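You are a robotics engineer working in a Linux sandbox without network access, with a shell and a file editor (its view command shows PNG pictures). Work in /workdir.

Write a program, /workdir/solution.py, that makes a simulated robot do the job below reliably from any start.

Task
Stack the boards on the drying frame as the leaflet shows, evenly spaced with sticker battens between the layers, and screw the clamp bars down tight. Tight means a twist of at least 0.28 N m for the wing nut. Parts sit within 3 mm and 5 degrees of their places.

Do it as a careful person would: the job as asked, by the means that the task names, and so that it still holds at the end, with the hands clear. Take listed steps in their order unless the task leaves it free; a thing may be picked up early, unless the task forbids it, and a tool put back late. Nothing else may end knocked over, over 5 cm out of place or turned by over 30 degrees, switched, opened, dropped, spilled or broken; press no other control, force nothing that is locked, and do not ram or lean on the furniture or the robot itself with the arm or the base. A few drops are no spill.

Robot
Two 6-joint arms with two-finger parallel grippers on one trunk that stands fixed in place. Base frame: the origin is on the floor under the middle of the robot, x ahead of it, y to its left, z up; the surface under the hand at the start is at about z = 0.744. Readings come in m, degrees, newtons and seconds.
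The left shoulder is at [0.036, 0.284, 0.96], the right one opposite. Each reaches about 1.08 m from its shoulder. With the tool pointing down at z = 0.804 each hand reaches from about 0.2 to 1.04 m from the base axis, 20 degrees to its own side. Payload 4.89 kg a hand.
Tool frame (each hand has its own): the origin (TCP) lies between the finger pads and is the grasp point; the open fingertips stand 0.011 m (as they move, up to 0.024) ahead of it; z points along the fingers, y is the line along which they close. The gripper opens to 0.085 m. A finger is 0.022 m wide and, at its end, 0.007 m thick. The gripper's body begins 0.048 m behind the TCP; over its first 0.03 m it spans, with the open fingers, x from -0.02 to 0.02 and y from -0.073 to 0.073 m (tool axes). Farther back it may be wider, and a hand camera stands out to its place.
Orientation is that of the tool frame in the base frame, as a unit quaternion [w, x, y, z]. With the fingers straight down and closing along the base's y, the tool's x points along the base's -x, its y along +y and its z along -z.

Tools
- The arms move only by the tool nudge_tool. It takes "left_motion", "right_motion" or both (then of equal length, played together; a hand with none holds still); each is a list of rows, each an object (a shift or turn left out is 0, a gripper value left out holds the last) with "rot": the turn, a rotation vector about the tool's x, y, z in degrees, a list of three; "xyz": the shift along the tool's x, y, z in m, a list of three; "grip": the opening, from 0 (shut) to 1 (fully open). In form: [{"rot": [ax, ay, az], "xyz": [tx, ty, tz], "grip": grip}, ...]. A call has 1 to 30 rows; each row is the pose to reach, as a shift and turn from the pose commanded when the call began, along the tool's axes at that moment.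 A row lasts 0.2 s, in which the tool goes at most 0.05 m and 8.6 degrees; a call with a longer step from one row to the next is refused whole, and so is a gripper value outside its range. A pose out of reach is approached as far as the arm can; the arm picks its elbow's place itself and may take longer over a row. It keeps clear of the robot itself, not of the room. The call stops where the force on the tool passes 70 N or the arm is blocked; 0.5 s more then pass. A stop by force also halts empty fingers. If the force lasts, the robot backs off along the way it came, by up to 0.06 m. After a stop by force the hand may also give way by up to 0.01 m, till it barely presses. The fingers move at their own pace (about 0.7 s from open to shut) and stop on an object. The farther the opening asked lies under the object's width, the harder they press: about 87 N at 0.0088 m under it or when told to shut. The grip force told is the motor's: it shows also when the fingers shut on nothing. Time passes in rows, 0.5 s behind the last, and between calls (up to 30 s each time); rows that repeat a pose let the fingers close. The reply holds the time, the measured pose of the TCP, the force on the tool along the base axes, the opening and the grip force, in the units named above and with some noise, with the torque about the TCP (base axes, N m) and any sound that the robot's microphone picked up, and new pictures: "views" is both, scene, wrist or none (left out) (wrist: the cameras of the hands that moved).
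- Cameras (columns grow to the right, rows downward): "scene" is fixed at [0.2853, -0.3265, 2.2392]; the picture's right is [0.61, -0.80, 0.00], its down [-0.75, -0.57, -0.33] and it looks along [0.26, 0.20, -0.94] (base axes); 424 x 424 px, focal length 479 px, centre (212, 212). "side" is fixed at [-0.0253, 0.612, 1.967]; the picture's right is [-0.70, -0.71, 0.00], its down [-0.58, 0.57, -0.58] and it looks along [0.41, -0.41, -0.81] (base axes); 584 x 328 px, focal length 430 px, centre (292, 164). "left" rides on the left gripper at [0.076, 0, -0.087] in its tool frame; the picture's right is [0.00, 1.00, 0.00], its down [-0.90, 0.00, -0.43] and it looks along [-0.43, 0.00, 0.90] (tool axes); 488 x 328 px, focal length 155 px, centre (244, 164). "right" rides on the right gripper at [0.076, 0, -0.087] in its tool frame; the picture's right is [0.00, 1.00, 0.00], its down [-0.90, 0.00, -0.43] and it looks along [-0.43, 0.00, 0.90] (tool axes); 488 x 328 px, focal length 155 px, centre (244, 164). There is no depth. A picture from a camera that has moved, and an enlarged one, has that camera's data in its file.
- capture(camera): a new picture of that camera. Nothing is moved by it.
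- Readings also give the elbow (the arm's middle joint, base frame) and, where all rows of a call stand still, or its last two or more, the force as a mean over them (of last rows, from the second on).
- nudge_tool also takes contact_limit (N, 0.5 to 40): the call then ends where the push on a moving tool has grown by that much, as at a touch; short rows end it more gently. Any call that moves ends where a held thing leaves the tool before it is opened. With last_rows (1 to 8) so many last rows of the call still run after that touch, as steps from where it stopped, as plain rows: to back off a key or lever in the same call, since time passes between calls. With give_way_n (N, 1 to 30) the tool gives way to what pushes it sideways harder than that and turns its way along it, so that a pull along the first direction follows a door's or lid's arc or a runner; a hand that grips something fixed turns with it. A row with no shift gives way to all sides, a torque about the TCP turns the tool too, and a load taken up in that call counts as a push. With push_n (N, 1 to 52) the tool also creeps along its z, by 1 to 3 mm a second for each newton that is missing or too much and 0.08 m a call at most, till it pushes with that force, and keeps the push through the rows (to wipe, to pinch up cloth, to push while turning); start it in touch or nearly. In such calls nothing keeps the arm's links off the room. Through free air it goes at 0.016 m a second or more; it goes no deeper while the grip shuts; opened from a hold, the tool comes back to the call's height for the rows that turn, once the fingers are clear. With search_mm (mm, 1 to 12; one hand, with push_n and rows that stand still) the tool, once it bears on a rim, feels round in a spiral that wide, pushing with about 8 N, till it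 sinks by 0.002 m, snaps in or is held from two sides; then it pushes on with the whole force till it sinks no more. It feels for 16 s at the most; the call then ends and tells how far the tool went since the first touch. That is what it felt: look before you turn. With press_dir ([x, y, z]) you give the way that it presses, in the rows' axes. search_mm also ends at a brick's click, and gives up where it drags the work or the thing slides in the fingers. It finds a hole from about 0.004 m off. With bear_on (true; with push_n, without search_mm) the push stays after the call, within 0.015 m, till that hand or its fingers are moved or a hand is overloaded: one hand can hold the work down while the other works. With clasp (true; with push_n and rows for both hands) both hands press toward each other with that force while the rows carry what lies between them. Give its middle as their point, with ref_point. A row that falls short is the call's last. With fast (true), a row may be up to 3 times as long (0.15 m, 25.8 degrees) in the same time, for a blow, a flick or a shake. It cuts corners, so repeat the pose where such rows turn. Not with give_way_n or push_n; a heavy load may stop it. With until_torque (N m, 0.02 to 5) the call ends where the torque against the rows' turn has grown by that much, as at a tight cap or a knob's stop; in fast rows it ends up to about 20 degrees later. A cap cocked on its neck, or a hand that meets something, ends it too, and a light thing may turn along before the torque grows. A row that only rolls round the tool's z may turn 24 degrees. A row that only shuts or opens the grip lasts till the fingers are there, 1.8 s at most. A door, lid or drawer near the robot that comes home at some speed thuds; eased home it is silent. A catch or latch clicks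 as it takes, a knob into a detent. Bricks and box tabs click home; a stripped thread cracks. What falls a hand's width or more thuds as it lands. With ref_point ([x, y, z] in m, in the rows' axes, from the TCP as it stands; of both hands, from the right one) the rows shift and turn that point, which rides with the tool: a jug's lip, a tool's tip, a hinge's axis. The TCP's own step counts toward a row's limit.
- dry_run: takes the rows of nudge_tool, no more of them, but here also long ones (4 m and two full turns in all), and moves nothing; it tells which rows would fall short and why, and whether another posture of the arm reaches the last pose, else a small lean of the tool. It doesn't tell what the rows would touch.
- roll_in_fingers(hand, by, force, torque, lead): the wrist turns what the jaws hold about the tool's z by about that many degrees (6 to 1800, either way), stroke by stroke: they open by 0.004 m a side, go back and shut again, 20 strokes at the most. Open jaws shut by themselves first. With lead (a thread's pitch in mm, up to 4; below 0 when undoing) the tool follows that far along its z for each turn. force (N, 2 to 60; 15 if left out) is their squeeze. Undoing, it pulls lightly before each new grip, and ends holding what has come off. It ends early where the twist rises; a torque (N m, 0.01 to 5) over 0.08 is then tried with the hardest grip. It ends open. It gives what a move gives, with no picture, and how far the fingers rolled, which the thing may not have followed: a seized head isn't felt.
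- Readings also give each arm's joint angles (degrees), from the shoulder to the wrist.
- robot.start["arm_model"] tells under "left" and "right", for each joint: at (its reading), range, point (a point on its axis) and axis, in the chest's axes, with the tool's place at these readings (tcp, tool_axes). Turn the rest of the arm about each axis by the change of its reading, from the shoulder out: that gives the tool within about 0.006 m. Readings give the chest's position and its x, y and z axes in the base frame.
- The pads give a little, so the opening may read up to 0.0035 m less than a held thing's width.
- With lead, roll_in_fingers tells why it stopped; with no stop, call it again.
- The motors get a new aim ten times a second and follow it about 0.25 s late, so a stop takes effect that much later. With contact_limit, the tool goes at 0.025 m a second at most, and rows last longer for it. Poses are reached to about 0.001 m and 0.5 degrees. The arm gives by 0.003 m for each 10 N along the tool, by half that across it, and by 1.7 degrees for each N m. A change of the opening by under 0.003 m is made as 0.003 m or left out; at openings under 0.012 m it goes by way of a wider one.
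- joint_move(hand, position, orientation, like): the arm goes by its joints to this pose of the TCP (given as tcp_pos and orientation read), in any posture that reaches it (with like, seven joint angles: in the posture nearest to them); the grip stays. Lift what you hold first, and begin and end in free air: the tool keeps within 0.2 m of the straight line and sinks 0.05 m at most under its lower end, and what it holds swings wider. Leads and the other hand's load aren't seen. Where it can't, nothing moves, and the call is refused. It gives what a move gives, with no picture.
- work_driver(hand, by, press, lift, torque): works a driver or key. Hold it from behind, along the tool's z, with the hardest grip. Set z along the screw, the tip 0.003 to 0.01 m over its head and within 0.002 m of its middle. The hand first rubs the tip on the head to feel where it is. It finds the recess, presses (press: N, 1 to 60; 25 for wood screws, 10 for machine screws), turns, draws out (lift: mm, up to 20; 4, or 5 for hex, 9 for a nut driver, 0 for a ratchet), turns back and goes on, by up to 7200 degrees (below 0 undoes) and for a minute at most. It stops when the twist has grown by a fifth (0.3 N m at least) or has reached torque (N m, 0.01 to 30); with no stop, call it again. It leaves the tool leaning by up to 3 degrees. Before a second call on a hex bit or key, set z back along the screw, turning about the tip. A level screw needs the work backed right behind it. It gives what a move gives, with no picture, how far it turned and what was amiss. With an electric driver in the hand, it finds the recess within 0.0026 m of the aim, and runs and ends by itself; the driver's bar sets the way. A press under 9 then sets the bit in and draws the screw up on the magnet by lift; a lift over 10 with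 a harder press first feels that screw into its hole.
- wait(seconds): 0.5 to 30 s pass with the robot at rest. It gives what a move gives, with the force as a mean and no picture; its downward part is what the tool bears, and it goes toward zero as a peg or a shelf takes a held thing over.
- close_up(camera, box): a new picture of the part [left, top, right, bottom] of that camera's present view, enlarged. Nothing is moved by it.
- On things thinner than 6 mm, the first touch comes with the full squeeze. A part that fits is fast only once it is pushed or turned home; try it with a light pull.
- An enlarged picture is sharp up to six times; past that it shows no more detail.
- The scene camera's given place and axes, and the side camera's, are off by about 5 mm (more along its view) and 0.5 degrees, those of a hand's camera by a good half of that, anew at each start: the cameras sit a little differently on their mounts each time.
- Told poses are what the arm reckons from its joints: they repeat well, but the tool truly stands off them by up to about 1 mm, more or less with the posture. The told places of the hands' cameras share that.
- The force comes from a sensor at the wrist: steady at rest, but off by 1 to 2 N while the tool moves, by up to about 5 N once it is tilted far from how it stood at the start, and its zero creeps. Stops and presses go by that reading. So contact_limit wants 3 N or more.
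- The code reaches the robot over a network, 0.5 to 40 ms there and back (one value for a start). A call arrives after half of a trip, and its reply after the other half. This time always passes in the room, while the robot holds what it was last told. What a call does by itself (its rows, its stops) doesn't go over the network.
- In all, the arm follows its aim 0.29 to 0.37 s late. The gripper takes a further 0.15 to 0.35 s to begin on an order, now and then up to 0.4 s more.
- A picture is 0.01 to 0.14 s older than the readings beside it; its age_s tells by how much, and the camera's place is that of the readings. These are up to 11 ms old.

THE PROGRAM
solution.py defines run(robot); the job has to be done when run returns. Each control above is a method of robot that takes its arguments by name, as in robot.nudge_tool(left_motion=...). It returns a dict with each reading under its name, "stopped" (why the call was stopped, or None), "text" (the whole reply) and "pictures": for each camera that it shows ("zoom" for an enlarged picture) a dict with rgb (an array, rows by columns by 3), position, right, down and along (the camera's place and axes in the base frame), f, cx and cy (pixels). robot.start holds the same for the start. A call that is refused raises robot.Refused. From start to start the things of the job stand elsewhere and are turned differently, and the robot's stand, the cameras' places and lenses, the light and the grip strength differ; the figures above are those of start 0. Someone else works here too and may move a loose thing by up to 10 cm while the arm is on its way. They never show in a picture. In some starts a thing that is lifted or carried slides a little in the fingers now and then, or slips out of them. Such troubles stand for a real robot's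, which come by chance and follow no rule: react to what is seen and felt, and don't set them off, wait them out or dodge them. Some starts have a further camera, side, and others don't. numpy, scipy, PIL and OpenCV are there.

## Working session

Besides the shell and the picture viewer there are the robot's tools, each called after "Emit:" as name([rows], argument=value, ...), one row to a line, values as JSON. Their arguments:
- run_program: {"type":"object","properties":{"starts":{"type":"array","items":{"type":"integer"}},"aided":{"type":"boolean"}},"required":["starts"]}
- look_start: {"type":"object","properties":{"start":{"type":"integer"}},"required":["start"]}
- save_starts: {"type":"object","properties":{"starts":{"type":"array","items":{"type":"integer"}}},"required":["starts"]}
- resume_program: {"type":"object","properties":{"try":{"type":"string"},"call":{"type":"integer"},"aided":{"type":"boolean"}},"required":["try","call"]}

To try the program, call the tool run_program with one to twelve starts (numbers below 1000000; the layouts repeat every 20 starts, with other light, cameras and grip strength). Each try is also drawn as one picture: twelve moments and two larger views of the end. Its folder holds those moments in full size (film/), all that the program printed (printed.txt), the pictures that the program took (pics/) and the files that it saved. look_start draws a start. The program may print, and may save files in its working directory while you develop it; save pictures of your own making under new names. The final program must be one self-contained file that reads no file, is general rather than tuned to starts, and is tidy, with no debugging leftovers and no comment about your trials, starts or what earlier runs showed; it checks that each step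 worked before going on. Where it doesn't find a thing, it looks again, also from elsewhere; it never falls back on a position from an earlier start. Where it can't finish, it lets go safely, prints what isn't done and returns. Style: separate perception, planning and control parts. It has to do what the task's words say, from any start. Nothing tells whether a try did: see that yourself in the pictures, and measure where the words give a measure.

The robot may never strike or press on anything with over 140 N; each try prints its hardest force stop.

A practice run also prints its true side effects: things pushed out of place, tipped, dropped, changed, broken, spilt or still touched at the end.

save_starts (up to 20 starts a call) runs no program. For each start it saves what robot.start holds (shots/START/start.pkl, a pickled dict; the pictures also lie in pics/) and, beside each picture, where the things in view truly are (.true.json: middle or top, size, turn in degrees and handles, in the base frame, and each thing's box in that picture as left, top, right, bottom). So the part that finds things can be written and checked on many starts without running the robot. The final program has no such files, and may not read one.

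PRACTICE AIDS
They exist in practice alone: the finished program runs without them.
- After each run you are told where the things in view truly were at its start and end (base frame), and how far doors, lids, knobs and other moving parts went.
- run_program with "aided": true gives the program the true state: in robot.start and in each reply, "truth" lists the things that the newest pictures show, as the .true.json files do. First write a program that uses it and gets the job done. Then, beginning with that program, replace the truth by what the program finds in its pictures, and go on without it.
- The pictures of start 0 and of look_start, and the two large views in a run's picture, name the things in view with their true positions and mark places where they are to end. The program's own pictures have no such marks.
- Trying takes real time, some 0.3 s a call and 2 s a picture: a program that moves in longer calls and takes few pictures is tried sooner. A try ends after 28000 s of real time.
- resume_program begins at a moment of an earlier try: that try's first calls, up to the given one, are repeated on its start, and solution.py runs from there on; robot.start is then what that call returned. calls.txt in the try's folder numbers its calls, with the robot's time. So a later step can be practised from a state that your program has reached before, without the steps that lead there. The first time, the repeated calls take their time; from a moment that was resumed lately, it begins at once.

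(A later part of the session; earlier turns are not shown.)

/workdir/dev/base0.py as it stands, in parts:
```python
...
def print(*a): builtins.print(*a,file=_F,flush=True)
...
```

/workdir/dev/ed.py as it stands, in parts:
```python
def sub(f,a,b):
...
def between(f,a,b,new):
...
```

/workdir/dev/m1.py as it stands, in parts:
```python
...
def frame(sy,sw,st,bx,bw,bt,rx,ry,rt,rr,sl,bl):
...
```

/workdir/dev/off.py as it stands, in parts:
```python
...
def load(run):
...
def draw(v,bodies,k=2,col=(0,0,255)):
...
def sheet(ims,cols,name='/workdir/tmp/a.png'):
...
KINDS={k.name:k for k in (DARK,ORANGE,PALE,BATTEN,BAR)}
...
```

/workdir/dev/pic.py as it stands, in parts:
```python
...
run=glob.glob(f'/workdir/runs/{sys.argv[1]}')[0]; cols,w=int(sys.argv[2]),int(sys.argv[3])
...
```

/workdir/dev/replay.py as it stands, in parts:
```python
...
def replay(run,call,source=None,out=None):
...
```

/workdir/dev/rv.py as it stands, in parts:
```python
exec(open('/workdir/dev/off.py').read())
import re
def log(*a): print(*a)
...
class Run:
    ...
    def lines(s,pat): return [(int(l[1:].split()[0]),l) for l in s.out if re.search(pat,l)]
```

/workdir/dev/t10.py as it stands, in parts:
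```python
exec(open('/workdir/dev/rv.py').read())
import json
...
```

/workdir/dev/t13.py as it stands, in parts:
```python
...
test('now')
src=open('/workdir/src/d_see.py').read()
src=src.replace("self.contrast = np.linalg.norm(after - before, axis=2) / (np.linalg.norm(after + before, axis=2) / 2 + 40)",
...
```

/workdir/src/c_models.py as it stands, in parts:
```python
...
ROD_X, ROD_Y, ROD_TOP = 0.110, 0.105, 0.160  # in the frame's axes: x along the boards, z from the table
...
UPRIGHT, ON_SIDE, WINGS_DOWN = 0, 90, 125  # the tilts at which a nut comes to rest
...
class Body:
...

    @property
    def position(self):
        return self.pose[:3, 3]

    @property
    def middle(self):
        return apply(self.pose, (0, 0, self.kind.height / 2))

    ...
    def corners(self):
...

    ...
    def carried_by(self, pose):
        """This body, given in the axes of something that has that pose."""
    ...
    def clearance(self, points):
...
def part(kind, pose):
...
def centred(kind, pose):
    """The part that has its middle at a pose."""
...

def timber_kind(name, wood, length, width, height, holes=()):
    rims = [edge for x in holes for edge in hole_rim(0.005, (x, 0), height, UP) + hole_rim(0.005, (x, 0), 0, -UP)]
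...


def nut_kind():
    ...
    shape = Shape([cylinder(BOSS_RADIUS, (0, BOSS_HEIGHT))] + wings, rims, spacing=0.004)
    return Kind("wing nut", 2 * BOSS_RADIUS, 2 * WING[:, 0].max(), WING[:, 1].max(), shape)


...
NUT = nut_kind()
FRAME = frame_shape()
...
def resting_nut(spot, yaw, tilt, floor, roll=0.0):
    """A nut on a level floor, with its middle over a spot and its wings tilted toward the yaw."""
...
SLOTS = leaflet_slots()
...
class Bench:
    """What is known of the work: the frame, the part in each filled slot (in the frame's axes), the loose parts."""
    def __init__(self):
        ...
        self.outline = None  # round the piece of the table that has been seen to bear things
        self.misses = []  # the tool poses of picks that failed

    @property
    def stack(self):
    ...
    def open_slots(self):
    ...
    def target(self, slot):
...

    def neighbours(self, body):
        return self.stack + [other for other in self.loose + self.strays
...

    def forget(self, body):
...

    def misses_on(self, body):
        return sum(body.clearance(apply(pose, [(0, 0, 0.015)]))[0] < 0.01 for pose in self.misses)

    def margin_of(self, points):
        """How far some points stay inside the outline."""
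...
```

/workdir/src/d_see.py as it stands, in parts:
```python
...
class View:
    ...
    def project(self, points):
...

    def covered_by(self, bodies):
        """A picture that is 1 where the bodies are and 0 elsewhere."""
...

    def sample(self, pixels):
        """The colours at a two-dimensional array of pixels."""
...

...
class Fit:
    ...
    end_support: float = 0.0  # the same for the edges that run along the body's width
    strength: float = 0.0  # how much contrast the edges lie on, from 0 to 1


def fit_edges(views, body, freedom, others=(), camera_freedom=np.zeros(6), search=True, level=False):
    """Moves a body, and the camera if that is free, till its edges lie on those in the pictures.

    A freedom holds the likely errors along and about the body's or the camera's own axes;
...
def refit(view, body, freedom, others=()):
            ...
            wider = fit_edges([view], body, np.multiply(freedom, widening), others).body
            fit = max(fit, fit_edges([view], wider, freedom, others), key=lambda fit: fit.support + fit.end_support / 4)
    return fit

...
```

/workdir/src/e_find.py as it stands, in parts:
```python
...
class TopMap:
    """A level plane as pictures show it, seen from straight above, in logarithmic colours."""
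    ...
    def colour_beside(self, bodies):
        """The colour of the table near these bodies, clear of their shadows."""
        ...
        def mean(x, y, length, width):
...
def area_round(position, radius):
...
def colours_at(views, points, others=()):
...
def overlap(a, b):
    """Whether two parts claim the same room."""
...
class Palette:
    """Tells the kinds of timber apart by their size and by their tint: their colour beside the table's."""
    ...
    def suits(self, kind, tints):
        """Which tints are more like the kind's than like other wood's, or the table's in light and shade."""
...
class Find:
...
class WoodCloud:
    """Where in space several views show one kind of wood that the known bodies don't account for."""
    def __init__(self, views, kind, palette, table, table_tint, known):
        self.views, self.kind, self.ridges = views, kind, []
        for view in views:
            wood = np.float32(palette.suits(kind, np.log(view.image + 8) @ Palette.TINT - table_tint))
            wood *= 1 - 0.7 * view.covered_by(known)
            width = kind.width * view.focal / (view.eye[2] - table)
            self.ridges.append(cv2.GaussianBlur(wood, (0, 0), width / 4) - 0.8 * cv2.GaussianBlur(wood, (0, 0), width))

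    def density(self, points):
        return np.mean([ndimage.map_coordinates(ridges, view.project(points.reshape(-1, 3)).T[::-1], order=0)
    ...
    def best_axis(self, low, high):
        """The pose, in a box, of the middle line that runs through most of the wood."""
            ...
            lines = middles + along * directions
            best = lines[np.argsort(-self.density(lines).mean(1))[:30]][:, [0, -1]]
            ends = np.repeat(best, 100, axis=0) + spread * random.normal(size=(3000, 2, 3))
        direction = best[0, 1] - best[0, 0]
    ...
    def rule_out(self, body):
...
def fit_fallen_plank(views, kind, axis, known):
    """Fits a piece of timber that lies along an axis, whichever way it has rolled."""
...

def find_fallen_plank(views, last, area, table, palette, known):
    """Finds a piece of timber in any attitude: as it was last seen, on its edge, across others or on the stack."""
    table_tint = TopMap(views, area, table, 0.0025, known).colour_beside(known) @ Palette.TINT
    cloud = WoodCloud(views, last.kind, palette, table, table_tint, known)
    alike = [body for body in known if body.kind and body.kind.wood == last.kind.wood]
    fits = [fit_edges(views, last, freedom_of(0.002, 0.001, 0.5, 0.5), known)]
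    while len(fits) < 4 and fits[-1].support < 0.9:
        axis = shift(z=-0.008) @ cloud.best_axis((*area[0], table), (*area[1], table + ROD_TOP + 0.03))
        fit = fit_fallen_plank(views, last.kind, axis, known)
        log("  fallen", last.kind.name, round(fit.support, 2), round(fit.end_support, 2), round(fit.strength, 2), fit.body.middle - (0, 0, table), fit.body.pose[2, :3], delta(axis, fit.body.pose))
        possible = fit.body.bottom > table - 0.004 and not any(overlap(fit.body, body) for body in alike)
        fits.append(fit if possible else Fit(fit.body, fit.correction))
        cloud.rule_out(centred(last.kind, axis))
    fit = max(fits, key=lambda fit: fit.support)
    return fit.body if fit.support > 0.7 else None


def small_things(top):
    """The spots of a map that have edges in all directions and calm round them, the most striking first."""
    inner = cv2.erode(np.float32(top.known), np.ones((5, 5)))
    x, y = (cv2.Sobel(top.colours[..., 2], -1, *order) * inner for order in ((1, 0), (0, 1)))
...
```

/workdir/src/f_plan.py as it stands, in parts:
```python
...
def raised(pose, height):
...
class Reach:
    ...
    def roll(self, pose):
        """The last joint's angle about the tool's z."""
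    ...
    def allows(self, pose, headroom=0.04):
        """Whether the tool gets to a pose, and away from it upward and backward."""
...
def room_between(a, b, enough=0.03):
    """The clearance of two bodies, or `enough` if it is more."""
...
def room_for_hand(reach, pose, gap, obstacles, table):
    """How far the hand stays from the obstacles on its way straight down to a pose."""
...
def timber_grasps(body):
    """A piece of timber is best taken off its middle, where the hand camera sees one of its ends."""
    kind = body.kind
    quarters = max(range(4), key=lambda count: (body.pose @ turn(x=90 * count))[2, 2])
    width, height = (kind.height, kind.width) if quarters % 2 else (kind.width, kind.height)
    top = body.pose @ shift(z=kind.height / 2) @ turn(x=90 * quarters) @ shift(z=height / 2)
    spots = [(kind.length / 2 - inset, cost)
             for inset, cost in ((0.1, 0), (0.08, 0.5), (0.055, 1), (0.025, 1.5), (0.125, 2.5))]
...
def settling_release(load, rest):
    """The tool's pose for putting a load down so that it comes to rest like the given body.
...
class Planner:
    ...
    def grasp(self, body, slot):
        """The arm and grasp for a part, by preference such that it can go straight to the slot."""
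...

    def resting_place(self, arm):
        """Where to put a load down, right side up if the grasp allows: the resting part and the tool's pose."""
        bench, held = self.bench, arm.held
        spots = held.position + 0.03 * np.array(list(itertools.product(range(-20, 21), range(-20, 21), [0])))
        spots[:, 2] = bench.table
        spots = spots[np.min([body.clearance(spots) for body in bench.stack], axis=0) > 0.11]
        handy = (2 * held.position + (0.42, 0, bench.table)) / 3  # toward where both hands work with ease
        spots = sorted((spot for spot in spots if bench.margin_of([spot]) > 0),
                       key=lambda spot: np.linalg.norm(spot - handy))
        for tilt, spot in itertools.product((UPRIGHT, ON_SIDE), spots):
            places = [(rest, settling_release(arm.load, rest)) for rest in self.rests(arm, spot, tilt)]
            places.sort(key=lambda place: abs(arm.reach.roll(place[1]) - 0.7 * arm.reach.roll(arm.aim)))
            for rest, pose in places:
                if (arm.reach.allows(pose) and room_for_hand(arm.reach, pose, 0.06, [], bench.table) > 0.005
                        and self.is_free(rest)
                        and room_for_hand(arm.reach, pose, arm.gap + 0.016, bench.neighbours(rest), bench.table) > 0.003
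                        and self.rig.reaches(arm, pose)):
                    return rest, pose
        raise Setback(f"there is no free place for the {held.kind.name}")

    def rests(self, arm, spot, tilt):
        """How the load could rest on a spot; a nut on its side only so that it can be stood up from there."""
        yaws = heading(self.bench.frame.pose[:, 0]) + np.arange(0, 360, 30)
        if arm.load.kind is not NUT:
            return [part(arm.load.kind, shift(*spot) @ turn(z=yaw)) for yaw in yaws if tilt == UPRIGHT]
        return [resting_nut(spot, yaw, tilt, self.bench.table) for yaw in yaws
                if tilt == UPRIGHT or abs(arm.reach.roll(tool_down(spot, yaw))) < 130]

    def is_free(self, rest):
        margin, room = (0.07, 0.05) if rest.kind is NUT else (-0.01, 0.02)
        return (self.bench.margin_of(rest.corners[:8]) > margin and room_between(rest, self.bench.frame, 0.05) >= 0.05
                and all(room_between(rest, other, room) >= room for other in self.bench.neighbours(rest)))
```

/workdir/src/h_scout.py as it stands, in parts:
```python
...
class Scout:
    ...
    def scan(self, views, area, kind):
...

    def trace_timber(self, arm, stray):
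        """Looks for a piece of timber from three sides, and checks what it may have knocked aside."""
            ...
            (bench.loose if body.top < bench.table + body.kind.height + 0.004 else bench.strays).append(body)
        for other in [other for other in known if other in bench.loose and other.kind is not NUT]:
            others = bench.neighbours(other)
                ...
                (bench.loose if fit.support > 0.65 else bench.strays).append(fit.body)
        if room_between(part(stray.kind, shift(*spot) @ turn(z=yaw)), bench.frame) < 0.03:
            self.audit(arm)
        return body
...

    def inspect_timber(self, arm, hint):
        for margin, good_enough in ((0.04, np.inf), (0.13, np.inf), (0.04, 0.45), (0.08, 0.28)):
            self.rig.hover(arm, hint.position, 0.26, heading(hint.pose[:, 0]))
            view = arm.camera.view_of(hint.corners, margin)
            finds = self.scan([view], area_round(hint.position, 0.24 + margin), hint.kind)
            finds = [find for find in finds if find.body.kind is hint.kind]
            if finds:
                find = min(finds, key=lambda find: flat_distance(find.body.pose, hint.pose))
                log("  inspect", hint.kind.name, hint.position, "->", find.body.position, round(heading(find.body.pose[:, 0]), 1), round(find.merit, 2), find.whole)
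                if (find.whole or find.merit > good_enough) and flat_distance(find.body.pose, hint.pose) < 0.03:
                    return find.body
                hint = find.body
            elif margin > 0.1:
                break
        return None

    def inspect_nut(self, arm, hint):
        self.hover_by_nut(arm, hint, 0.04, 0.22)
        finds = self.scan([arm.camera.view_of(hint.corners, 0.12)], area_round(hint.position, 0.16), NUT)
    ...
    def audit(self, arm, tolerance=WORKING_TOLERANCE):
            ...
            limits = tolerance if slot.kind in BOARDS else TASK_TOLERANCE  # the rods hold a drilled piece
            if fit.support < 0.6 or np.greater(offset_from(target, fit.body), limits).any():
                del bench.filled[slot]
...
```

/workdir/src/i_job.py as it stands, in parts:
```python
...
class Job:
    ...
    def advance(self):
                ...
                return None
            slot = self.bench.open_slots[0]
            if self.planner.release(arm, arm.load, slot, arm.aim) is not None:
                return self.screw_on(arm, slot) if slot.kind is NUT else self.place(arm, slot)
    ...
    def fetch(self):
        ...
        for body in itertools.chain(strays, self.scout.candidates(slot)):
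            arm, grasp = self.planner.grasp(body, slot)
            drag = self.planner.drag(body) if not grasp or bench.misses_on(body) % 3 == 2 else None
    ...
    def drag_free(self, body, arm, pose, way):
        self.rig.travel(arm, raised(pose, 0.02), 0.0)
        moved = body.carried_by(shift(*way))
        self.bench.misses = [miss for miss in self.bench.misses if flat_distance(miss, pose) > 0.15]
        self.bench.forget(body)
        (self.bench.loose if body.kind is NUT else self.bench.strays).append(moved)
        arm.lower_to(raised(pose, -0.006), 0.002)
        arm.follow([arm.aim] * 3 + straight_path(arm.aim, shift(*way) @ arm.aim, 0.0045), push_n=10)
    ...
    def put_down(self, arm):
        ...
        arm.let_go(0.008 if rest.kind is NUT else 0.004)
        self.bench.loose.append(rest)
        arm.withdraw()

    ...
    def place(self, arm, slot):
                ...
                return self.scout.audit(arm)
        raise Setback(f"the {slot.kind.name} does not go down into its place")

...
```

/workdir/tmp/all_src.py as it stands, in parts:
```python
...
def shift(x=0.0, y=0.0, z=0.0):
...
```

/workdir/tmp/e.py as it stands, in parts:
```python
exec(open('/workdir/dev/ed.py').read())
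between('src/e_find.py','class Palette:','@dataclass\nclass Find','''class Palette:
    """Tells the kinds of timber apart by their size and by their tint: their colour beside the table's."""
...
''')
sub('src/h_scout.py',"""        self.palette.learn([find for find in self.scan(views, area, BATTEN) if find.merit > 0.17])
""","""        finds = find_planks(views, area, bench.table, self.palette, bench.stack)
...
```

```bash
cd /workdir && grep -a "inspect.*False" runs/02[3-8]*/out.txt | sed 's/np.float64//g; s/  */ /g' | cut -c1-160 | head -20; echo; cat runs/02[3-8]*/out.txt | grep -a RESULT | awk '{print $4,$5,$6,$7}' | sort -k4,4n | head -12; echo; cat runs/02[3-8]*/out.txt | grep -a RESULT | awk '{print $4,$5,$6,$7}' | sort -k3,3n | head -12;  cat runs/02[3-8]*/out.txt | grep -ac RESULT; cat runs/02[3-8]*/out.txt | grep -a " load " | awk '{print $4,$5}' | sort -k2,2n | head -20 | tr '\n' ';'
```

```text
runs/023_start1/out.txt:[135 252s] inspect dark board [0.7289 0.1884 0.7409] -> [0.7213 0.1789 0.7409] 90.3 0.2 False
runs/023_start1/out.txt:[137 254s] inspect dark board [0.7213 0.1789 0.7409] -> [0.7209 0.179 0.7409] 90.2 0.2 False
runs/023_start1/out.txt:[139 257s] inspect dark board [0.7209 0.179 0.7409] -> [0.7209 0.1792 0.7409] 90.2 0.2 False
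runs/023_start1/out.txt:[141 259s] inspect dark board [0.7209 0.1792 0.7409] -> [0.721 0.1792 0.7409] 90.2 0.2 False
runs/023_start1/out.txt:[148 279s] inspect dark board [0.622 0.1185 0.7409] -> [0.6172 0.0944 0.7409] 124.5 0.13 False
runs/023_start1/out.txt:[150 281s] inspect dark board [0.6172 0.0944 0.7409] -> [0.5645 0.0598 0.7409] 125.1 0.2 False
runs/023_start1/out.txt:[154 287s] inspect dark board [0.5645 0.0598 0.7409] -> [0.7403 0.1859 0.7409] 98.2 0.16 False
runs/023_start1/out.txt:[156 291s] inspect dark board [0.7378 0.1789 0.7409] -> [0.7202 0.1796 0.7409] 89.9 0.2 False
runs/023_start1/out.txt:[158 293s] inspect dark board [0.7202 0.1796 0.7409] -> [0.7212 0.1787 0.7409] 90.2 0.19 False
runs/023_start1/out.txt:[160 296s] inspect dark board [0.7212 0.1787 0.7409] -> [0.721 0.1791 0.7409] 90.2 0.2 False
runs/023_start1/out.txt:[162 299s] inspect dark board [0.721 0.1791 0.7409] -> [0.7209 0.184 0.7409] 90.2 0.2 False
runs/023_start1/out.txt:[173 334s] inspect dark board [0.6006 0.1391 0.7409] -> [0.6106 0.1177 0.7409] 124.6 0.26 False
runs/023_start1/out.txt:[175 336s] inspect dark board [0.6106 0.1177 0.7409] -> [0.6081 0.1218 0.7409] 124.6 0.14 False
runs/023_start1/out.txt:[177 340s] inspect dark board [0.6081 0.1218 0.7409] -> [0.6105 0.1179 0.7409] 124.6 0.1 False
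runs/023_start1/out.txt:[179 342s] inspect dark board [0.6105 0.1179 0.7409] -> [0.6076 0.1221 0.7409] 124.6 0.15 False
runs/023_start1/out.txt:[181 345s] inspect dark board [0.7243 0.1985 0.7409] -> [0.7213 0.1788 0.7409] 90.1 0.27 False
runs/023_start1/out.txt:[183 348s] inspect dark board [0.7213 0.1788 0.7409] -> [0.7211 0.1787 0.7409] 90.2 0.19 False
runs/023_start1/out.txt:[185 351s] inspect dark board [0.7211 0.1787 0.7409] -> [0.7211 0.1793 0.7409] 90.3 0.2 False
runs/023_start1/out.txt:[187 353s] inspect dark board [0.7211 0.1793 0.7409] -> [0.7211 0.1791 0.7409] 90.2 0.19 False
runs/023_start1/out.txt:[197 385s] inspect dark board [0.7248 0.178 0.7409] -> [0.7209 0.1791 0.7409] 90.2 0.2 False

pale board 0.74 0.5
pale board 0.91 0.56
dark board 0.92 0.65
clamp bar 0.84 0.69
clamp bar 0.86 0.69
dark board 0.95 0.75
pale board 0.95 0.8
clamp bar 0.89 0.81
clamp bar 0.91 0.81
dark board 0.96 0.81
pale board 0.94 0.83
sticker batten 0.94 0.83

orange board 0.62 1.0
orange board 0.68 1.0
pale board 0.68 0.84
pale board 0.69 1.0
orange board 0.72 1.0
pale board 0.72 1.0
orange board 0.73 1.0
orange board 0.73 1.0
orange board 0.73 1.0
orange board 0.74 1.0
pale board 0.74 0.5
pale board 0.74 0.98
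527
0.62 0.01;0.63 0.02;0.74 0.3;0.73 0.31;0.47 0.47;0.61 0.47;0.81 0.52;0.7 0.54;0.71 0.56;0.83 0.59;0.89 0.62;0.91 0.62;0.75 0.63;0.88 0.63;0.82 0.64;0.83 0.64;0.83 0.65;0.86 0.65;0.89 0.66;0.92 0.69;
```

```bash
cd /workdir && python3 - <<'E'
import cv2,subprocess,numpy as np
ims=[]
for r,a in (('103','306-310'),('106','387-391'),('110','178-182'),('111','92-96')):
    subprocess.run(['python3','dev/pic.py',f'028_start{r}','3','400',a]); ims.append(cv2.imread('tmp/a.png'))
cv2.imwrite('tmp/a.png',np.vstack(ims))
E
```

```text
(no output)
```

View /workdir/tmp/a.png

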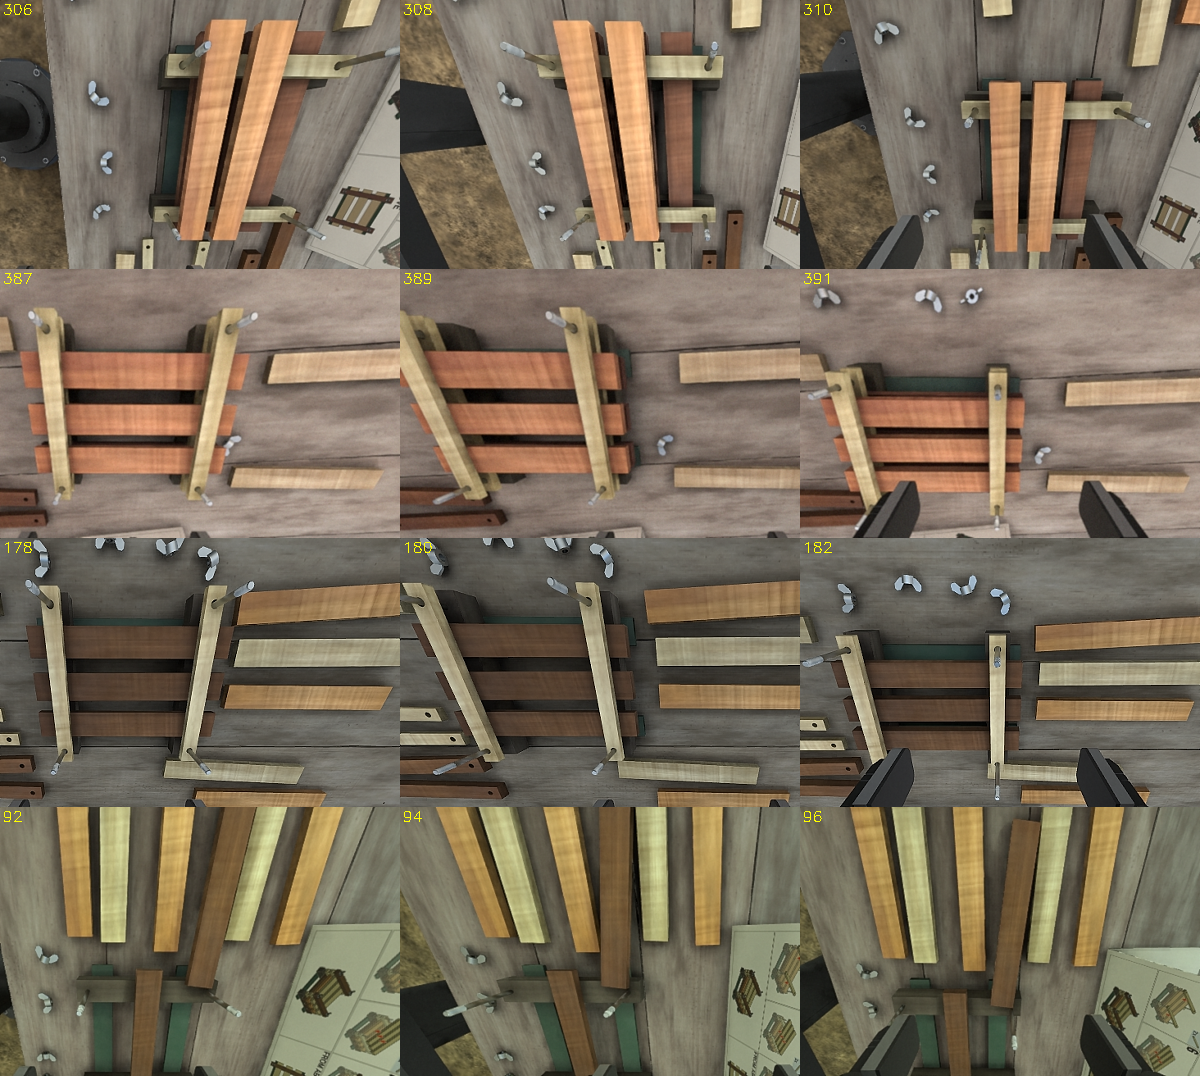

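```bash
cd /workdir && grep -a "inspect.*False" runs/02[3-8]*/out.txt | grep -av 023_start1 | sed 's/np.float64//g; s/  */ /g; s/runs.//; s/out.txt//' | cut -c1-140 | head -12; grep -ac "inspect " runs/02[3-8]*/out.txt | tr '\n' ' ' | sed 's/runs.//g; s/.out.txt//g'; python3 dev/pic.py 023_start1 3 400 135 148 173; grep -a "SETBACK\|GIVEUP" runs/023_start1/out.txt | cut -c1-150 | head
```

```text
023_start5/:[101 182s] inspect dark board [ 0.4801 -0.436 0.733 ] -> [ 0.5086 -0.526 0.733 ] 107.8 0.14 False
025_start14/:[343 552s] inspect orange board [0.8472 0.3662 0.7448] -> [0.8755 0.2874 0.7448] 85.4 0.32 False
025_start9/:[108 194s] inspect dark board [ 0.255 -0.3486 0.7465] -> [ 0.239 -0.4405 0.7465] 87.4 0.22 False
025_start9/:[378 471s] inspect orange board [ 0.5071 -0.3003 0.7465] -> [ 0.5052 -0.3 0.7465] 87.7 0.79 False
025_start9/:[380 474s] inspect orange board [ 0.5052 -0.3 0.7465] -> [ 0.5054 -0.3 0.7465] 87.7 0.8 False
025_start9/:[382 478s] inspect orange board [ 0.5054 -0.3 0.7465] -> [ 0.5055 -0.2998 0.7465] 87.7 0.78 False
025_start9/:[384 480s] inspect orange board [ 0.5055 -0.2998 0.7465] -> [ 0.5054 -0.2999 0.7465] 87.7 0.79 False
025_start9/:[433 559s] inspect orange board [ 0.5071 -0.3003 0.7465] -> [ 0.5053 -0.3002 0.7465] 87.7 0.77 False
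025_start9/:[435 562s] inspect orange board [ 0.5053 -0.3002 0.7465] -> [ 0.5054 -0.2998 0.7465] 87.7 0.82 False
025_start9/:[437 566s] inspect orange board [ 0.5054 -0.2998 0.7465] -> [ 0.5055 -0.2999 0.7465] 87.7 0.78 False
025_start9/:[439 569s] inspect orange board [ 0.5055 -0.2999 0.7465] -> [ 0.5055 -0.2998 0.7465] 87.7 0.78 False
025_start9/:[473 629s] inspect orange board [ 0.5071 -0.3003 0.7465] -> [ 0.5051 -0.2999 0.7465] 87.7 0.77 False
023_start0:15 023_start1:34 023_start4:15 023_start5:17 024_start2:0 025_start14:21 025_start7:17 025_start8:13 025_start9:35 026_start107:15 026_start109:8 026_start114:19 026_start119:16 028_start103:15 028_start106:13 028_start110:6 028_start111:7 [123 236s] SETBACK stopped in row 7 (left hand): the force on the tool passed its limit at 106 N (the readings are from after the stop); the commanded
[223 426s] GIVEUP no dark board was found that the fingers can get at
```

View /workdir/tmp/a.png

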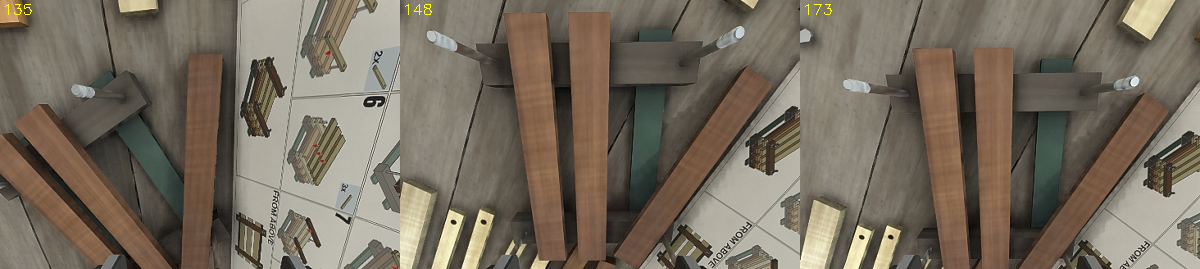

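```bash
cd /workdir && cp -r src tmp/src_028 && python3 - <<'E'
import sys; sys.path.insert(0,'dev')
from ed import *
# painter's order
between('src/d_see.py','    def covered_by(self','    def sample(self','''    def covered_by(self, bodies, shade=lambda body: 1.0):
        """A picture that has the shade of the uppermost body at each pixel, and 0 where there is none."""
        cover = np.zeros(self.image.shape[:2], np.float32)
        for body in sorted(bodies, key=lambda body: body.bottom):
            for prism in body.shape.prisms:
                pixels = self.project(apply(body.pose, prism.corners))
                if np.abs(pixels).max() < 5000:
                    cv2.fillConvexPoly(cover, cv2.convexHull(np.int32(np.rint(pixels))), shade(body))
        return cover

''')
sub('src/e_find.py','''        self.views, self.kind, self.ridges = views, kind, []
''','''        def accounted_for(body):
            return 0.3 if body.kind and body.kind.wood != kind.wood else 0.7

        self.views, self.kind, self.ridges = views, kind, []
''')
sub('src/e_find.py','1 - 0.7 * view.covered_by(known)','1 - view.covered_by(known, accounted_for)')
sub('src/e_find.py','''            best = lines[np.argsort(-self.density(lines).mean(1))[:30]][:, [0, -1]]
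''','''            merits = self.density(lines).mean(1) * (np.abs(directions[:, 0, 2]) < 0.7)
            best = lines[np.argsort(-merits)[:30]][:, [0, -1]]
''')
between('src/e_find.py','def find_fallen_plank','def small_things','''def find_fallen_plank(views, guesses, area, table, palette, known):
    """Fits a piece of timber in any attitude: near a guess, on its edge, across others or on the stack."""
    def checked(fit):
        log("  fallen", kind.name, round(fit.support, 2), round(fit.end_support, 2), round(fit.strength, 2), round(cloud.share_of_wood(fit.body, known), 2), fit.body.middle - (0, 0, table), fit.body.pose[2, :3])
        possible = (fit.body.bottom > table - 0.004 and cloud.share_of_wood(fit.body, known) > 0.5
                    and not any(overlap(fit.body, body) for body in known if body.kind and body.kind.wood == kind.wood))
        return fit if possible else Fit(fit.body, fit.correction)

    kind = guesses[0].kind
    table_tint = TopMap(views, area, table, 0.0025, known).colour_beside(known) @ Palette.TINT
    cloud = WoodCloud(views, kind, palette, table, table_tint, known)
    fits = [checked(fit_edges(views, guess, (0.004, 0.002, 0.001, 0.5, 0.5, 0.7), known)) for guess in guesses]
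    for _ in range(3):
        if max(fit.quality for fit in fits) < 0.88:
            axis = shift(z=-0.008) @ cloud.best_axis((*area[0], table), (*area[1], table + ROD_TOP + 0.03))
            fits.append(checked(fit_fallen_plank(views, kind, axis, known)))
            cloud.rule_out(centred(kind, axis))
    return max(fits, key=lambda fit: fit.quality)


''')
sub('src/e_find.py','''        self.views, self.kind, self.ridges = views, kind, []
        for view in views:
            wood = np.float32(palette.suits(kind, np.log(view.image + 8) @ Palette.TINT - table_tint))
            wood *= 1 - view.covered_by(known, accounted_for)
''','''        self.views, self.kind, self.ridges = views, kind, []
        self.is_wood = lambda colours: palette.suits(kind, colours @ Palette.TINT - table_tint)
        for view in views:
            wood = self.is_wood(np.log(view.image + 8)) * (1 - view.covered_by(known, accounted_for))
''')
sub('src/e_find.py','''    def density(self, points):''','''    def share_of_wood(self, body, others):
        """How much of a piece of timber's upper face shows the wood's colour."""
        points = apply(upper_face(body)[0], np.outer(np.linspace(-0.45, 0.45, 30), (body.kind.length, 0, 0)))
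        wood = self.is_wood(colours_at(self.views, points, others))
        return wood.sum() / max(len(wood), 20)

    def density(self, points):''')
sub('src/c_models.py','''def timber_kind(''','''def upper_face(timber):
    """The pose of the middle of that long face which is turned up most, its width, and the depth of wood under it."""
    kind = timber.kind
    quarters = max(range(4), key=lambda count: (timber.pose @ turn(x=90 * count))[2, 2])
    width, depth = (kind.height, kind.width) if quarters % 2 else (kind.width, kind.height)
    return timber.pose @ shift(z=kind.height / 2) @ turn(x=90 * quarters) @ shift(z=depth / 2), width, depth


def timber_kind(''')
between('src/f_plan.py','''    kind = body.kind
    quarters''','    spots = [(kind.length / 2 - inset','''    kind = body.kind
    top, width, height = upper_face(body)
''')
sub('src/d_see.py','''    strength: float = 0.0  # how much contrast the edges lie on, from 0 to 1
''','''    strength: float = 0.0  # how much contrast the edges lie on, from 0 to 1

    @property
    def quality(self):
        return 0.8 * self.support + 0.2 * self.end_support
''')
sub('src/d_see.py','key=lambda fit: fit.support + fit.end_support / 4)','key=lambda fit: fit.quality)')
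between('src/h_scout.py','    def trace_timber','        for other in [other for other in known','''    def views_round(self, arm, body):
        """Views of a piece of timber's whereabouts from three sides."""
        yaw = heading(body.pose[:, 0])
        for aside, ahead in ((0.14, 0.04), (-0.14, 0.04), (0, 0.15)):
            spot = apply(shift(*body.position[:2], self.bench.table) @ turn(z=yaw), (0, aside, 0))
            self.rig.hover(arm, spot, 0.34, yaw, back=-ahead)
            yield arm.camera.view_of(np.array([(*body.position[:2], self.bench.table + 0.05)]), 0.27)

    def trace_timber(self, arm, stray):
        """Looks for a piece of timber, and checks what it may have knocked aside."""
        bench, guess = self.bench, stray
        bench.forget(stray)
        for _ in range(2):
            views, known = list(self.views_round(arm, guess)), bench.neighbours(guess)
            guesses = [guess] + [bench.target(slot) for slot in bench.open_layer if slot.kind is stray.kind]
            fit = find_fallen_plank(views, guesses, area_round(guess.position, 0.32), bench.table, self.palette, known)
            if not 0.35 < fit.quality < 0.85 or flat_distance(fit.body.pose, guess.pose) < 0.05:
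                break
            guess = fit.body
        body = fit.body if fit.quality > 0.68 else None
        log("TRACED", stray.kind.name, body and (body.middle - (0, 0, bench.table), body.pose[2, :3]))
        if body:
            (bench.loose if body.top < bench.table + body.kind.height + 0.004 else bench.strays).append(body)
''')
sub('src/h_scout.py','''        if room_between(part(stray.kind, shift(*spot) @ turn(z=yaw)), bench.frame) < 0.03:
''','''        if room_between(stray.carried_by(shift(z=bench.table - stray.bottom)), bench.frame) < 0.03:
''')
between('src/h_scout.py','    def inspect_timber','    def inspect_nut','''    def inspect_timber(self, arm, hint):
        for margin in (0.04, 0.13, 0.04):
            self.rig.hover(arm, hint.position, 0.26, heading(hint.pose[:, 0]))
            view = arm.camera.view_of(hint.corners, margin)
            finds = self.scan([view], area_round(hint.position, 0.24 + margin), hint.kind)
            finds = [find for find in finds if find.body.kind is hint.kind]
            if finds:
                find = min(finds, key=lambda find: flat_distance(find.body.pose, hint.pose))
                log("  inspect", hint.kind.name, hint.position, "->", find.body.position, round(heading(find.body.pose[:, 0]), 1), round(find.merit, 2), find.whole)
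                if find.whole and flat_distance(find.body.pose, hint.pose) < 0.03:
                    return find.body
                hint = find.body
            elif margin > 0.1:
                return None
        self.bench.loose = [body for body in self.bench.loose if not overlap(body, hint)]
        return self.trace_timber(arm, hint)

''')
sub('src/h_scout.py','if fit.support < 0.6 or np.greater(','if fit.support < 0.55 or fit.end_support < 0.3 or np.greater(')
sub('src/c_models.py','''    @property
    def ceiling(self):''','''    @property
    def open_layer(self):
        """The open slots of the lowest layer that has any."""
        return [slot for slot in self.open_slots if slot.position[2] == self.open_slots[0].position[2]]

    @property
    def ceiling(self):''')
E
cat > dev/t18.py <<'E'
# fallen planks of run 028 with the state of the moment
exec(open('/workdir/dev/rv.py').read())
sys.path.insert(0,'/workdir/dev')
import replay as RP, os
CASES=[('103',303,(306,308,310)),('106',382,(387,389,391)),('110',173,(178,180,182)),('111',89,(92,94,96)),('103',177,(180,182,184)),('103',89,(92,94,96)),('106',177,(180,182,184))]
ims=[]
for s,c,calls in CASES:
    f=f'/workdir/tmp/st_{s}_{c}.pkl'
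    if not os.path.exists(f):
        m,job=RP.replay(f'/workdir/runs/028_start{s}',calls[0]); b=job.bench
        pickle.dump(dict(frame=b.frame.pose,table=b.table,loose=[(x.kind.name,x.pose) for x in b.loose],strays=[(x.kind.name,x.pose) for x in b.strays],filled=[m.SLOTS.index(s) for s in b.filled],tints={k.name:v for k,v in job.scout.palette.tints.items()},outline=b.outline),open(f,'wb'))
    S=pickle.load(open(f,'rb')); KINDS['wing nut']=NUT
    b=Bench(); b.frame=Body(FRAME,S['frame']); b.table=S['table']; b.loose=[part(KINDS[n],p) for n,p in S['loose']]; b.filled={SLOTS[i]:SLOTS[i] for i in S['filled']}
    P=Palette(); P.tints={KINDS[n]:v for n,v in S['tints'].items()}; stray=part(KINDS[S['strays'][0][0]],S['strays'][0][1])
    r=Run(f'028_start{s}'); vs=[r.view(k) for k in calls]; print('==',s,c)
    G=[stray]+([b.target(x) for x in b.open_layer if x.kind is stray.kind] if len(sys.argv)<2 else [])
    t=time.time(); fit=find_fallen_plank(vs,G,area_round(stray.position,0.32),b.table,P,b.neighbours(stray)); print('->',round(fit.quality,2),round(time.time()-t,1))
    ims.append(cv2.resize(draw(vs[2],[fit.body],k=1),None,fx=.6,fy=.6,interpolation=cv2.INTER_AREA))
sheet(ims,4)
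E
timeout 570 python3 dev/t18.py noslots
```

```text
Setback: the dark board was hemmed in
Setback: the dark board slipped out of the fingers
Setback: the sticker batten was hemmed in
Setback: the sticker batten slipped out of the fingers
Setback: the orange board slipped out of the fingers
Setback: the orange board slipped out of the fingers
== 103 303
  fallen orange board 0.55 0.28 0.46 0.99 [0.5861 0.0137 0.1065] [-0.0026 -0.0066  1.    ]
  fallen orange board 0.98 0.97 0.77 1.0 [0.5863 0.0114 0.0874] [-0.0015  0.0084  1.    ]
-> 0.97 1.2
Setback: the dark board was hemmed in
Setback: the dark board slipped out of the fingers
Setback: the sticker batten was hemmed in
Setback: the sticker batten slipped out of the fingers
Setback: the sticker batten slipped out of the fingers
Setback: the sticker batten slipped out of the fingers
== 106 382
  fallen sticker batten 0.52 0.39 0.42 0.88 [0.5032 0.0308 0.1174] [-0.0058  0.0028  1.    ]
  fallen sticker batten 0.98 0.99 0.67 0.99 [0.4994 0.0312 0.1032] [-0.0003  0.0019  1.    ]
-> 0.98 1.2
Setback: the dark board was hemmed in
Setback: the sticker batten slipped out of the fingers
== 110 173
  fallen sticker batten 0.3 0.43 0.24 0.29 [0.6148 0.1711 0.1976] [ 0.0092 -0.003   1.    ]
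  fallen sticker batten 0.98 0.92 0.8 0.99 [0.6133 0.1744 0.0714] [ 0.0001 -0.0069  1.    ]
-> 0.97 1.2
Setback: the dark board was hemmed in
Setback: the dark board slipped out of the fingers
== 111 89
  fallen dark board 0.46 0.1 0.34 0.22 [0.6295 0.1479 0.215 ] [-0.022   0.0013  0.9998]
  fallen dark board 0.47 0.28 0.44 1.0 [0.6679 0.256  0.0094] [0.4196 0.1005 0.9021]
  fallen dark board 0.54 0.34 0.44 0.6 [ 0.5327 -0.0231  0.0309] [-0.2427 -0.1518  0.9581]
  fallen dark board 0.46 0.47 0.37 0.0 [0.695  0.2462 0.0146] [-0.3002  0.6625  0.6863]
-> 0.0 2.3
Setback: the dark board was hemmed in
Setback: the dark board slipped out of the fingers
Setback: the sticker batten was hemmed in
Setback: the sticker batten slipped out of the fingers
== 103 177
  fallen sticker batten 0.35 0.37 0.29 0.2 [ 0.7323 -0.2107  0.2069] [-0.0236  0.0006  0.9997]
  fallen sticker batten 0.97 0.96 0.8 0.93 [ 0.7333 -0.237   0.0397] [ 0.2628 -0.0259  0.9645]
-> 0.97 1.1
Setback: the dark board was hemmed in
Setback: the dark board slipped out of the fingers
== 103 89
  fallen dark board 0.47 0.1 0.33 0.21 [0.6707 0.4171 0.2004] [0.0052 0.0036 1.    ]
  fallen dark board 0.99 0.98 0.67 1.0 [0.6716 0.4286 0.009 ] [ 0.0037 -0.01    0.9999]
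-> 0.99 1.0
Setback: the dark board was hemmed in
Setback: the dark board slipped out of the fingers
Setback: the sticker batten was hemmed in
Setback: the sticker batten slipped out of the fingers
== 106 177
  fallen sticker batten 0.51 0.43 0.39 0.73 [ 0.4166 -0.3667  0.1311] [-0.0122  0.0011  0.9999]
  fallen sticker batten 1.0 1.0 0.83 0.93 [ 0.4181 -0.3635  0.007 ] [-0.0022 -0.0103  0.9999]
-> 1.0 1.1
```

```bash
cd /workdir && python3 - <<'E'
import sys; sys.path.insert(0,'dev')
from ed import *
between('src/e_find.py','def find_fallen_plank','def small_things','''def find_fallen_plank(views, last, area, table, palette, known):
    """Finds a piece of timber in any attitude: as it was last seen, on its edge, across others or on the stack."""
    def rated(fit):
        log("  fallen", last.kind.name, round(fit.support, 2), round(fit.end_support, 2), round(cloud.share_of_wood(fit.body, known), 2), fit.body.middle - (0, 0, table), fit.body.pose[2, :3])
        if any(overlap(fit.body, body) for body in known if body.kind and body.kind.wood == last.kind.wood):
            return Find(fit.body, 0.0)
        merit = fit.quality * min(1.6 * cloud.share_of_wood(fit.body, known), 1)
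        return Find(fit.body, merit if fit.body.bottom > table - 0.004 else 0.6 * merit)

    table_tint = TopMap(views, area, table, 0.0025, known).colour_beside(known) @ Palette.TINT
    cloud = WoodCloud(views, last.kind, palette, table, table_tint, known)
    finds = [rated(fit_edges(views, last, (0.004, 0.002, 0.001, 0.5, 0.5, 0.7), known))]
    while len(finds) < 4 and finds[-1].merit < 0.88:
        axis = shift(z=-0.008) @ cloud.best_axis((*area[0], table), (*area[1], table + ROD_TOP + 0.03))
        finds.append(rated(fit_fallen_plank(views, last.kind, axis, known)))
        cloud.rule_out(centred(last.kind, axis))
    return max(finds, key=lambda find: find.merit)


''')
between('src/h_scout.py','            guesses = [guess] + [bench','        log("TRACED"','''            find = find_fallen_plank(views, guess, area_round(guess.position, 0.32), bench.table, self.palette, known)
            if not 0.2 < find.merit < 0.85 or flat_distance(find.body.pose, guess.pose) < 0.05:
                break
            guess = find.body
        body = find.body if find.merit > 0.68 else None
''')
sub('dev/t18.py',"fit=find_fallen_plank(vs,G,","fit=find_fallen_plank(vs,stray,")
sub('dev/t18.py',"fit.quality","fit.merit")

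# slots, vacated places
sub('src/c_models.py','''    @property
    def open_layer(self):
        """The open slots of the lowest layer that has any."""
        return [slot for slot in self.open_slots if slot.position[2] == self.open_slots[0].position[2]]

''','')
sub('src/c_models.py','''    def neighbours(self, body):''','''    def slot_for(self, body):
        """The next open slot; but within its layer, the one that the part lies in, or at least no other part does."""
        def hindrance(slot):
            target = self.target(slot)
            return any(overlap(target, other) for other in self.strays if other is not body), not overlap(target, body)

        return min((slot for slot in self.open_slots if slot.position[2] == self.open_slots[0].position[2]),
                   key=hindrance)

    def neighbours(self, body):''')
sub('src/c_models.py','''    def misses_on(self, body):''','''    def note_moved(self, body):
        """Notes a part that the hand has left at a place where it has not been seen yet."""
        (self.loose if body.kind is NUT else self.strays).append(body)

    def misses_on(self, body):''')
sub('src/c_models.py','''        self.misses = []  # the tool poses of picks that failed
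''','''        self.misses = []  # the tool poses of picks that failed
        self.vacated = []  # the poses that parts were picked from
''')
between('src/f_plan.py','    def resting_place(self',None,'''    def resting_place(self, arm):
        """Where to put a load down, right side up if the grasp allows: the resting part and the tool's pose."""
        bench, spots = self.bench, self.spots_near(arm.held)
        for spacing, tilt, spot in itertools.product((1.0, 0.2, -1.0), (UPRIGHT, ON_SIDE), spots):
            places = [(rest, settling_release(arm.load, rest)) for rest in self.rests(arm, spot, tilt)]
            places.sort(key=lambda place: abs(arm.reach.roll(place[1]) - 0.7 * arm.reach.roll(arm.aim)))
            for rest, pose in places:
                gap, least = (arm.gap + 0.016, 0.005) if rest.kind is NUT else (arm.gap + 0.008, 0.001)
                if (arm.reach.allows(pose) and room_for_hand(arm.reach, pose, gap, [], bench.table) > spacing * least
                        and self.is_free(rest, spacing)
                        and room_for_hand(arm.reach, pose, gap, bench.neighbours(rest), bench.table) > spacing * least
                        and self.rig.reaches(arm, pose)):
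                    return rest, pose
        raise Setback(f"there is no free place for the {arm.load.kind.name}")

    def spots_near(self, body):
        """Poses on the table away from the stack: a grid, and where parts have lain. The handiest come first."""
        bench = self.bench
        grid = [shift(0.03 * x, 0.03 * y) @ bench.frame.pose for x, y in itertools.product(range(-25, 26), repeat=2)]
        spots = [shift(*pose[:2, 3], bench.table) @ turn(z=heading(pose[:, 0])) for pose in grid + bench.vacated
                 if bench.margin_of([pose[:3, 3]]) > 0 and bench.frame.clearance(pose[None, :3, 3])[0] > 0.11]
        handy = (2 * body.position + (0.42, 0, bench.table)) / 3  # toward where both hands work with ease
        return sorted(spots, key=lambda spot: np.linalg.norm(spot[:3, 3] - handy))

    def rests(self, arm, spot, tilt):
        """How the load could rest on a spot; a nut on its side only so that it can be stood up from there."""
        poses = [spot @ turn(z=yaw) for yaw in range(0, 360, 30)]
        if arm.load.kind is not NUT:
            return [part(arm.load.kind, pose) for pose in poses if tilt == UPRIGHT]
        return [resting_nut(spot[:3, 3], heading(pose[:, 0]), tilt, self.bench.table) for pose in poses
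                if tilt == UPRIGHT or abs(arm.reach.roll(pose @ turn(x=180))) < 130]

    def is_free(self, rest, spacing):
        """Whether a resting part keeps that share of its usual distance from the others and from the outline."""
        margin, room = (0.07 * spacing, 0.05 * spacing) if rest.kind is NUT else (-0.015, 0.02 * spacing)
        return (self.bench.margin_of(rest.corners[:8]) > margin and room_between(rest, self.bench.frame) > 0.01
                and all(room_between(rest, other, abs(room)) >= room for other in self.bench.neighbours(rest)))
''')
sub('src/i_job.py','''            slot = self.bench.open_slots[0]
            if self.planner.release''','''            slot = self.bench.slot_for(arm.held)
            if self.planner.release''')
sub('src/i_job.py','self.planner.grasp(body, slot)','self.planner.grasp(body, bench.slot_for(body))')
sub('src/i_job.py','''        moved = body.carried_by(shift(*way))
''','')
sub('src/i_job.py','''        (self.bench.loose if body.kind is NUT else self.bench.strays).append(moved)
''','''        self.bench.note_moved(body.carried_by(shift(*way)))
''')
sub('src/i_job.py','''        self.bench.loose.append(rest)
''','''        self.bench.note_moved(rest)
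''')
sub('src/i_job.py','''        self.bench.forget(body)
        arm.move(raised(arm.aim, 0.004)''','''        self.bench.forget(body)
        self.bench.vacated.append(body.pose)
        arm.move(raised(arm.aim, 0.004)''')
sub('src/i_job.py','''        raise Setback(f"the {slot.kind.name} does not go down into its place")''','''        self.bench.strays.append(self.bench.target(slot))  # another piece may have fallen there
        raise Setback(f"the {slot.kind.name} does not go down into its place")''')
E
timeout 570 python3 dev/t18.py | grep -v fallen; cat dev/t10.py
```

```text
== 103 303
exec(open('/workdir/dev/rv.py').read())
import json
LOG=[]
def log(*a): LOG.append(a)
def layout(n):
    T={}
    for s in (n,n+20,n+40):
      if s==n:
        for f in glob.glob(f'/workdir/shots/{s}/pics/*.true.json'):
            for t in json.load(open(f))['things']: T[t['name'],tuple(t['centre'])]=t
    return list(T.values())
def one(n):
    class Fake:
        start=pickle.load(open(f'/workdir/shots/{n}/start.pkl','rb'))
        def dry_run(s,**k): return {'text':''}
    Rig.reaches=lambda *a:True; job=Job(Fake()); b=job.bench; T=layout(n); rng=np.random.default_rng(n)
    f=[t for t in T if t['name']=='drying frame'][0]; b.table=f['foot_top_z'][0]
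    b.frame=Body(FRAME,shift(*f['centre'][:2],b.table)@turn(z=f['yaw'])); b.loose=truebodies(T)
    b.outline=cv2.convexHull(np.float32(np.vstack([x.corners[:,:2] for x in b.loose+[b.frame]])))
    b.loose+=[resting_nut(t['centre'],rng.uniform(0,360),0 if abs(t['tilt'])<20 else 90,b.table) for t in T if t['name']=='wing nut']
    o=[]; t0=time.time()
    for slot in SLOTS:
        c=sorted([x for x in b.loose if x.kind is slot.kind],key=lambda x:flat_distance(x.pose,job.rig.working.aim)+any(room_between(x,o)<0.013 for o in b.neighbours(x)))
        s='?'
        for body in c:
            s=''
            for k in range(4):
                arm,g=job.planner.grasp(body,slot)
                if not g:
                    d=job.planner.drag(body)
                    if not d: s+='X'; break
                    s+=f'D{np.linalg.norm(d[2])*1e3:.0f}:'; b.forget(body); body=body.carried_by(shift(*d[2])); b.loose.append(body); continue
                cost=LOG[-1][1]; s+=f'{cost:.0f}'
                if cost>3 and slot.kind is not NUT: s+=f'({abs((inverse(body.pose)@g.pose)[0,3]):.2f},{angle_between(g.pose[:3,2],-UP):.0f},{LOG[-1][7]*1e3:.0f})'
                arm.pose=arm.aim=g.pose; arm.load=body.carried_by(inverse(g.pose)); arm.gap=g.width; b.forget(body); job.rig.working=arm
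                r=job.planner.release(arm,arm.load,slot,arm.aim)
                if r is not None: arm.pose=arm.aim=raised(r,0.2); arm.load=None; break
                try: body,p=job.planner.resting_place(arm)
                except Setback: s+='NOPLACE'; arm.load=None; break
                if body.kind is NUT and body.pose[2,2]<0.7: body=body.at(body.pose@turn(z=20))
                b.loose.append(body); arm.load=None; s+='>'
            if g: break
        o.append(s); b.filled[slot]=slot
    return f'{n} '+' '.join(o)+f'  t={time.time()-t0:.0f}'
if __name__=='__main__':
    import multiprocessing as mp
    with mp.get_context('fork').Pool(2) as P:
        for l in P.imap(one,range(20)): print(l)Traceback (most recent call last):
  File "/workdir/dev/t18.py", line 16, in <module>
    G=[stray]+([b.target(x) for x in b.open_layer if x.kind is stray.kind] if len(sys.argv)<2 else [])
                                     ^^^^^^^^^^^^
AttributeError: 'Bench' object has no attribute 'open_layer'
```

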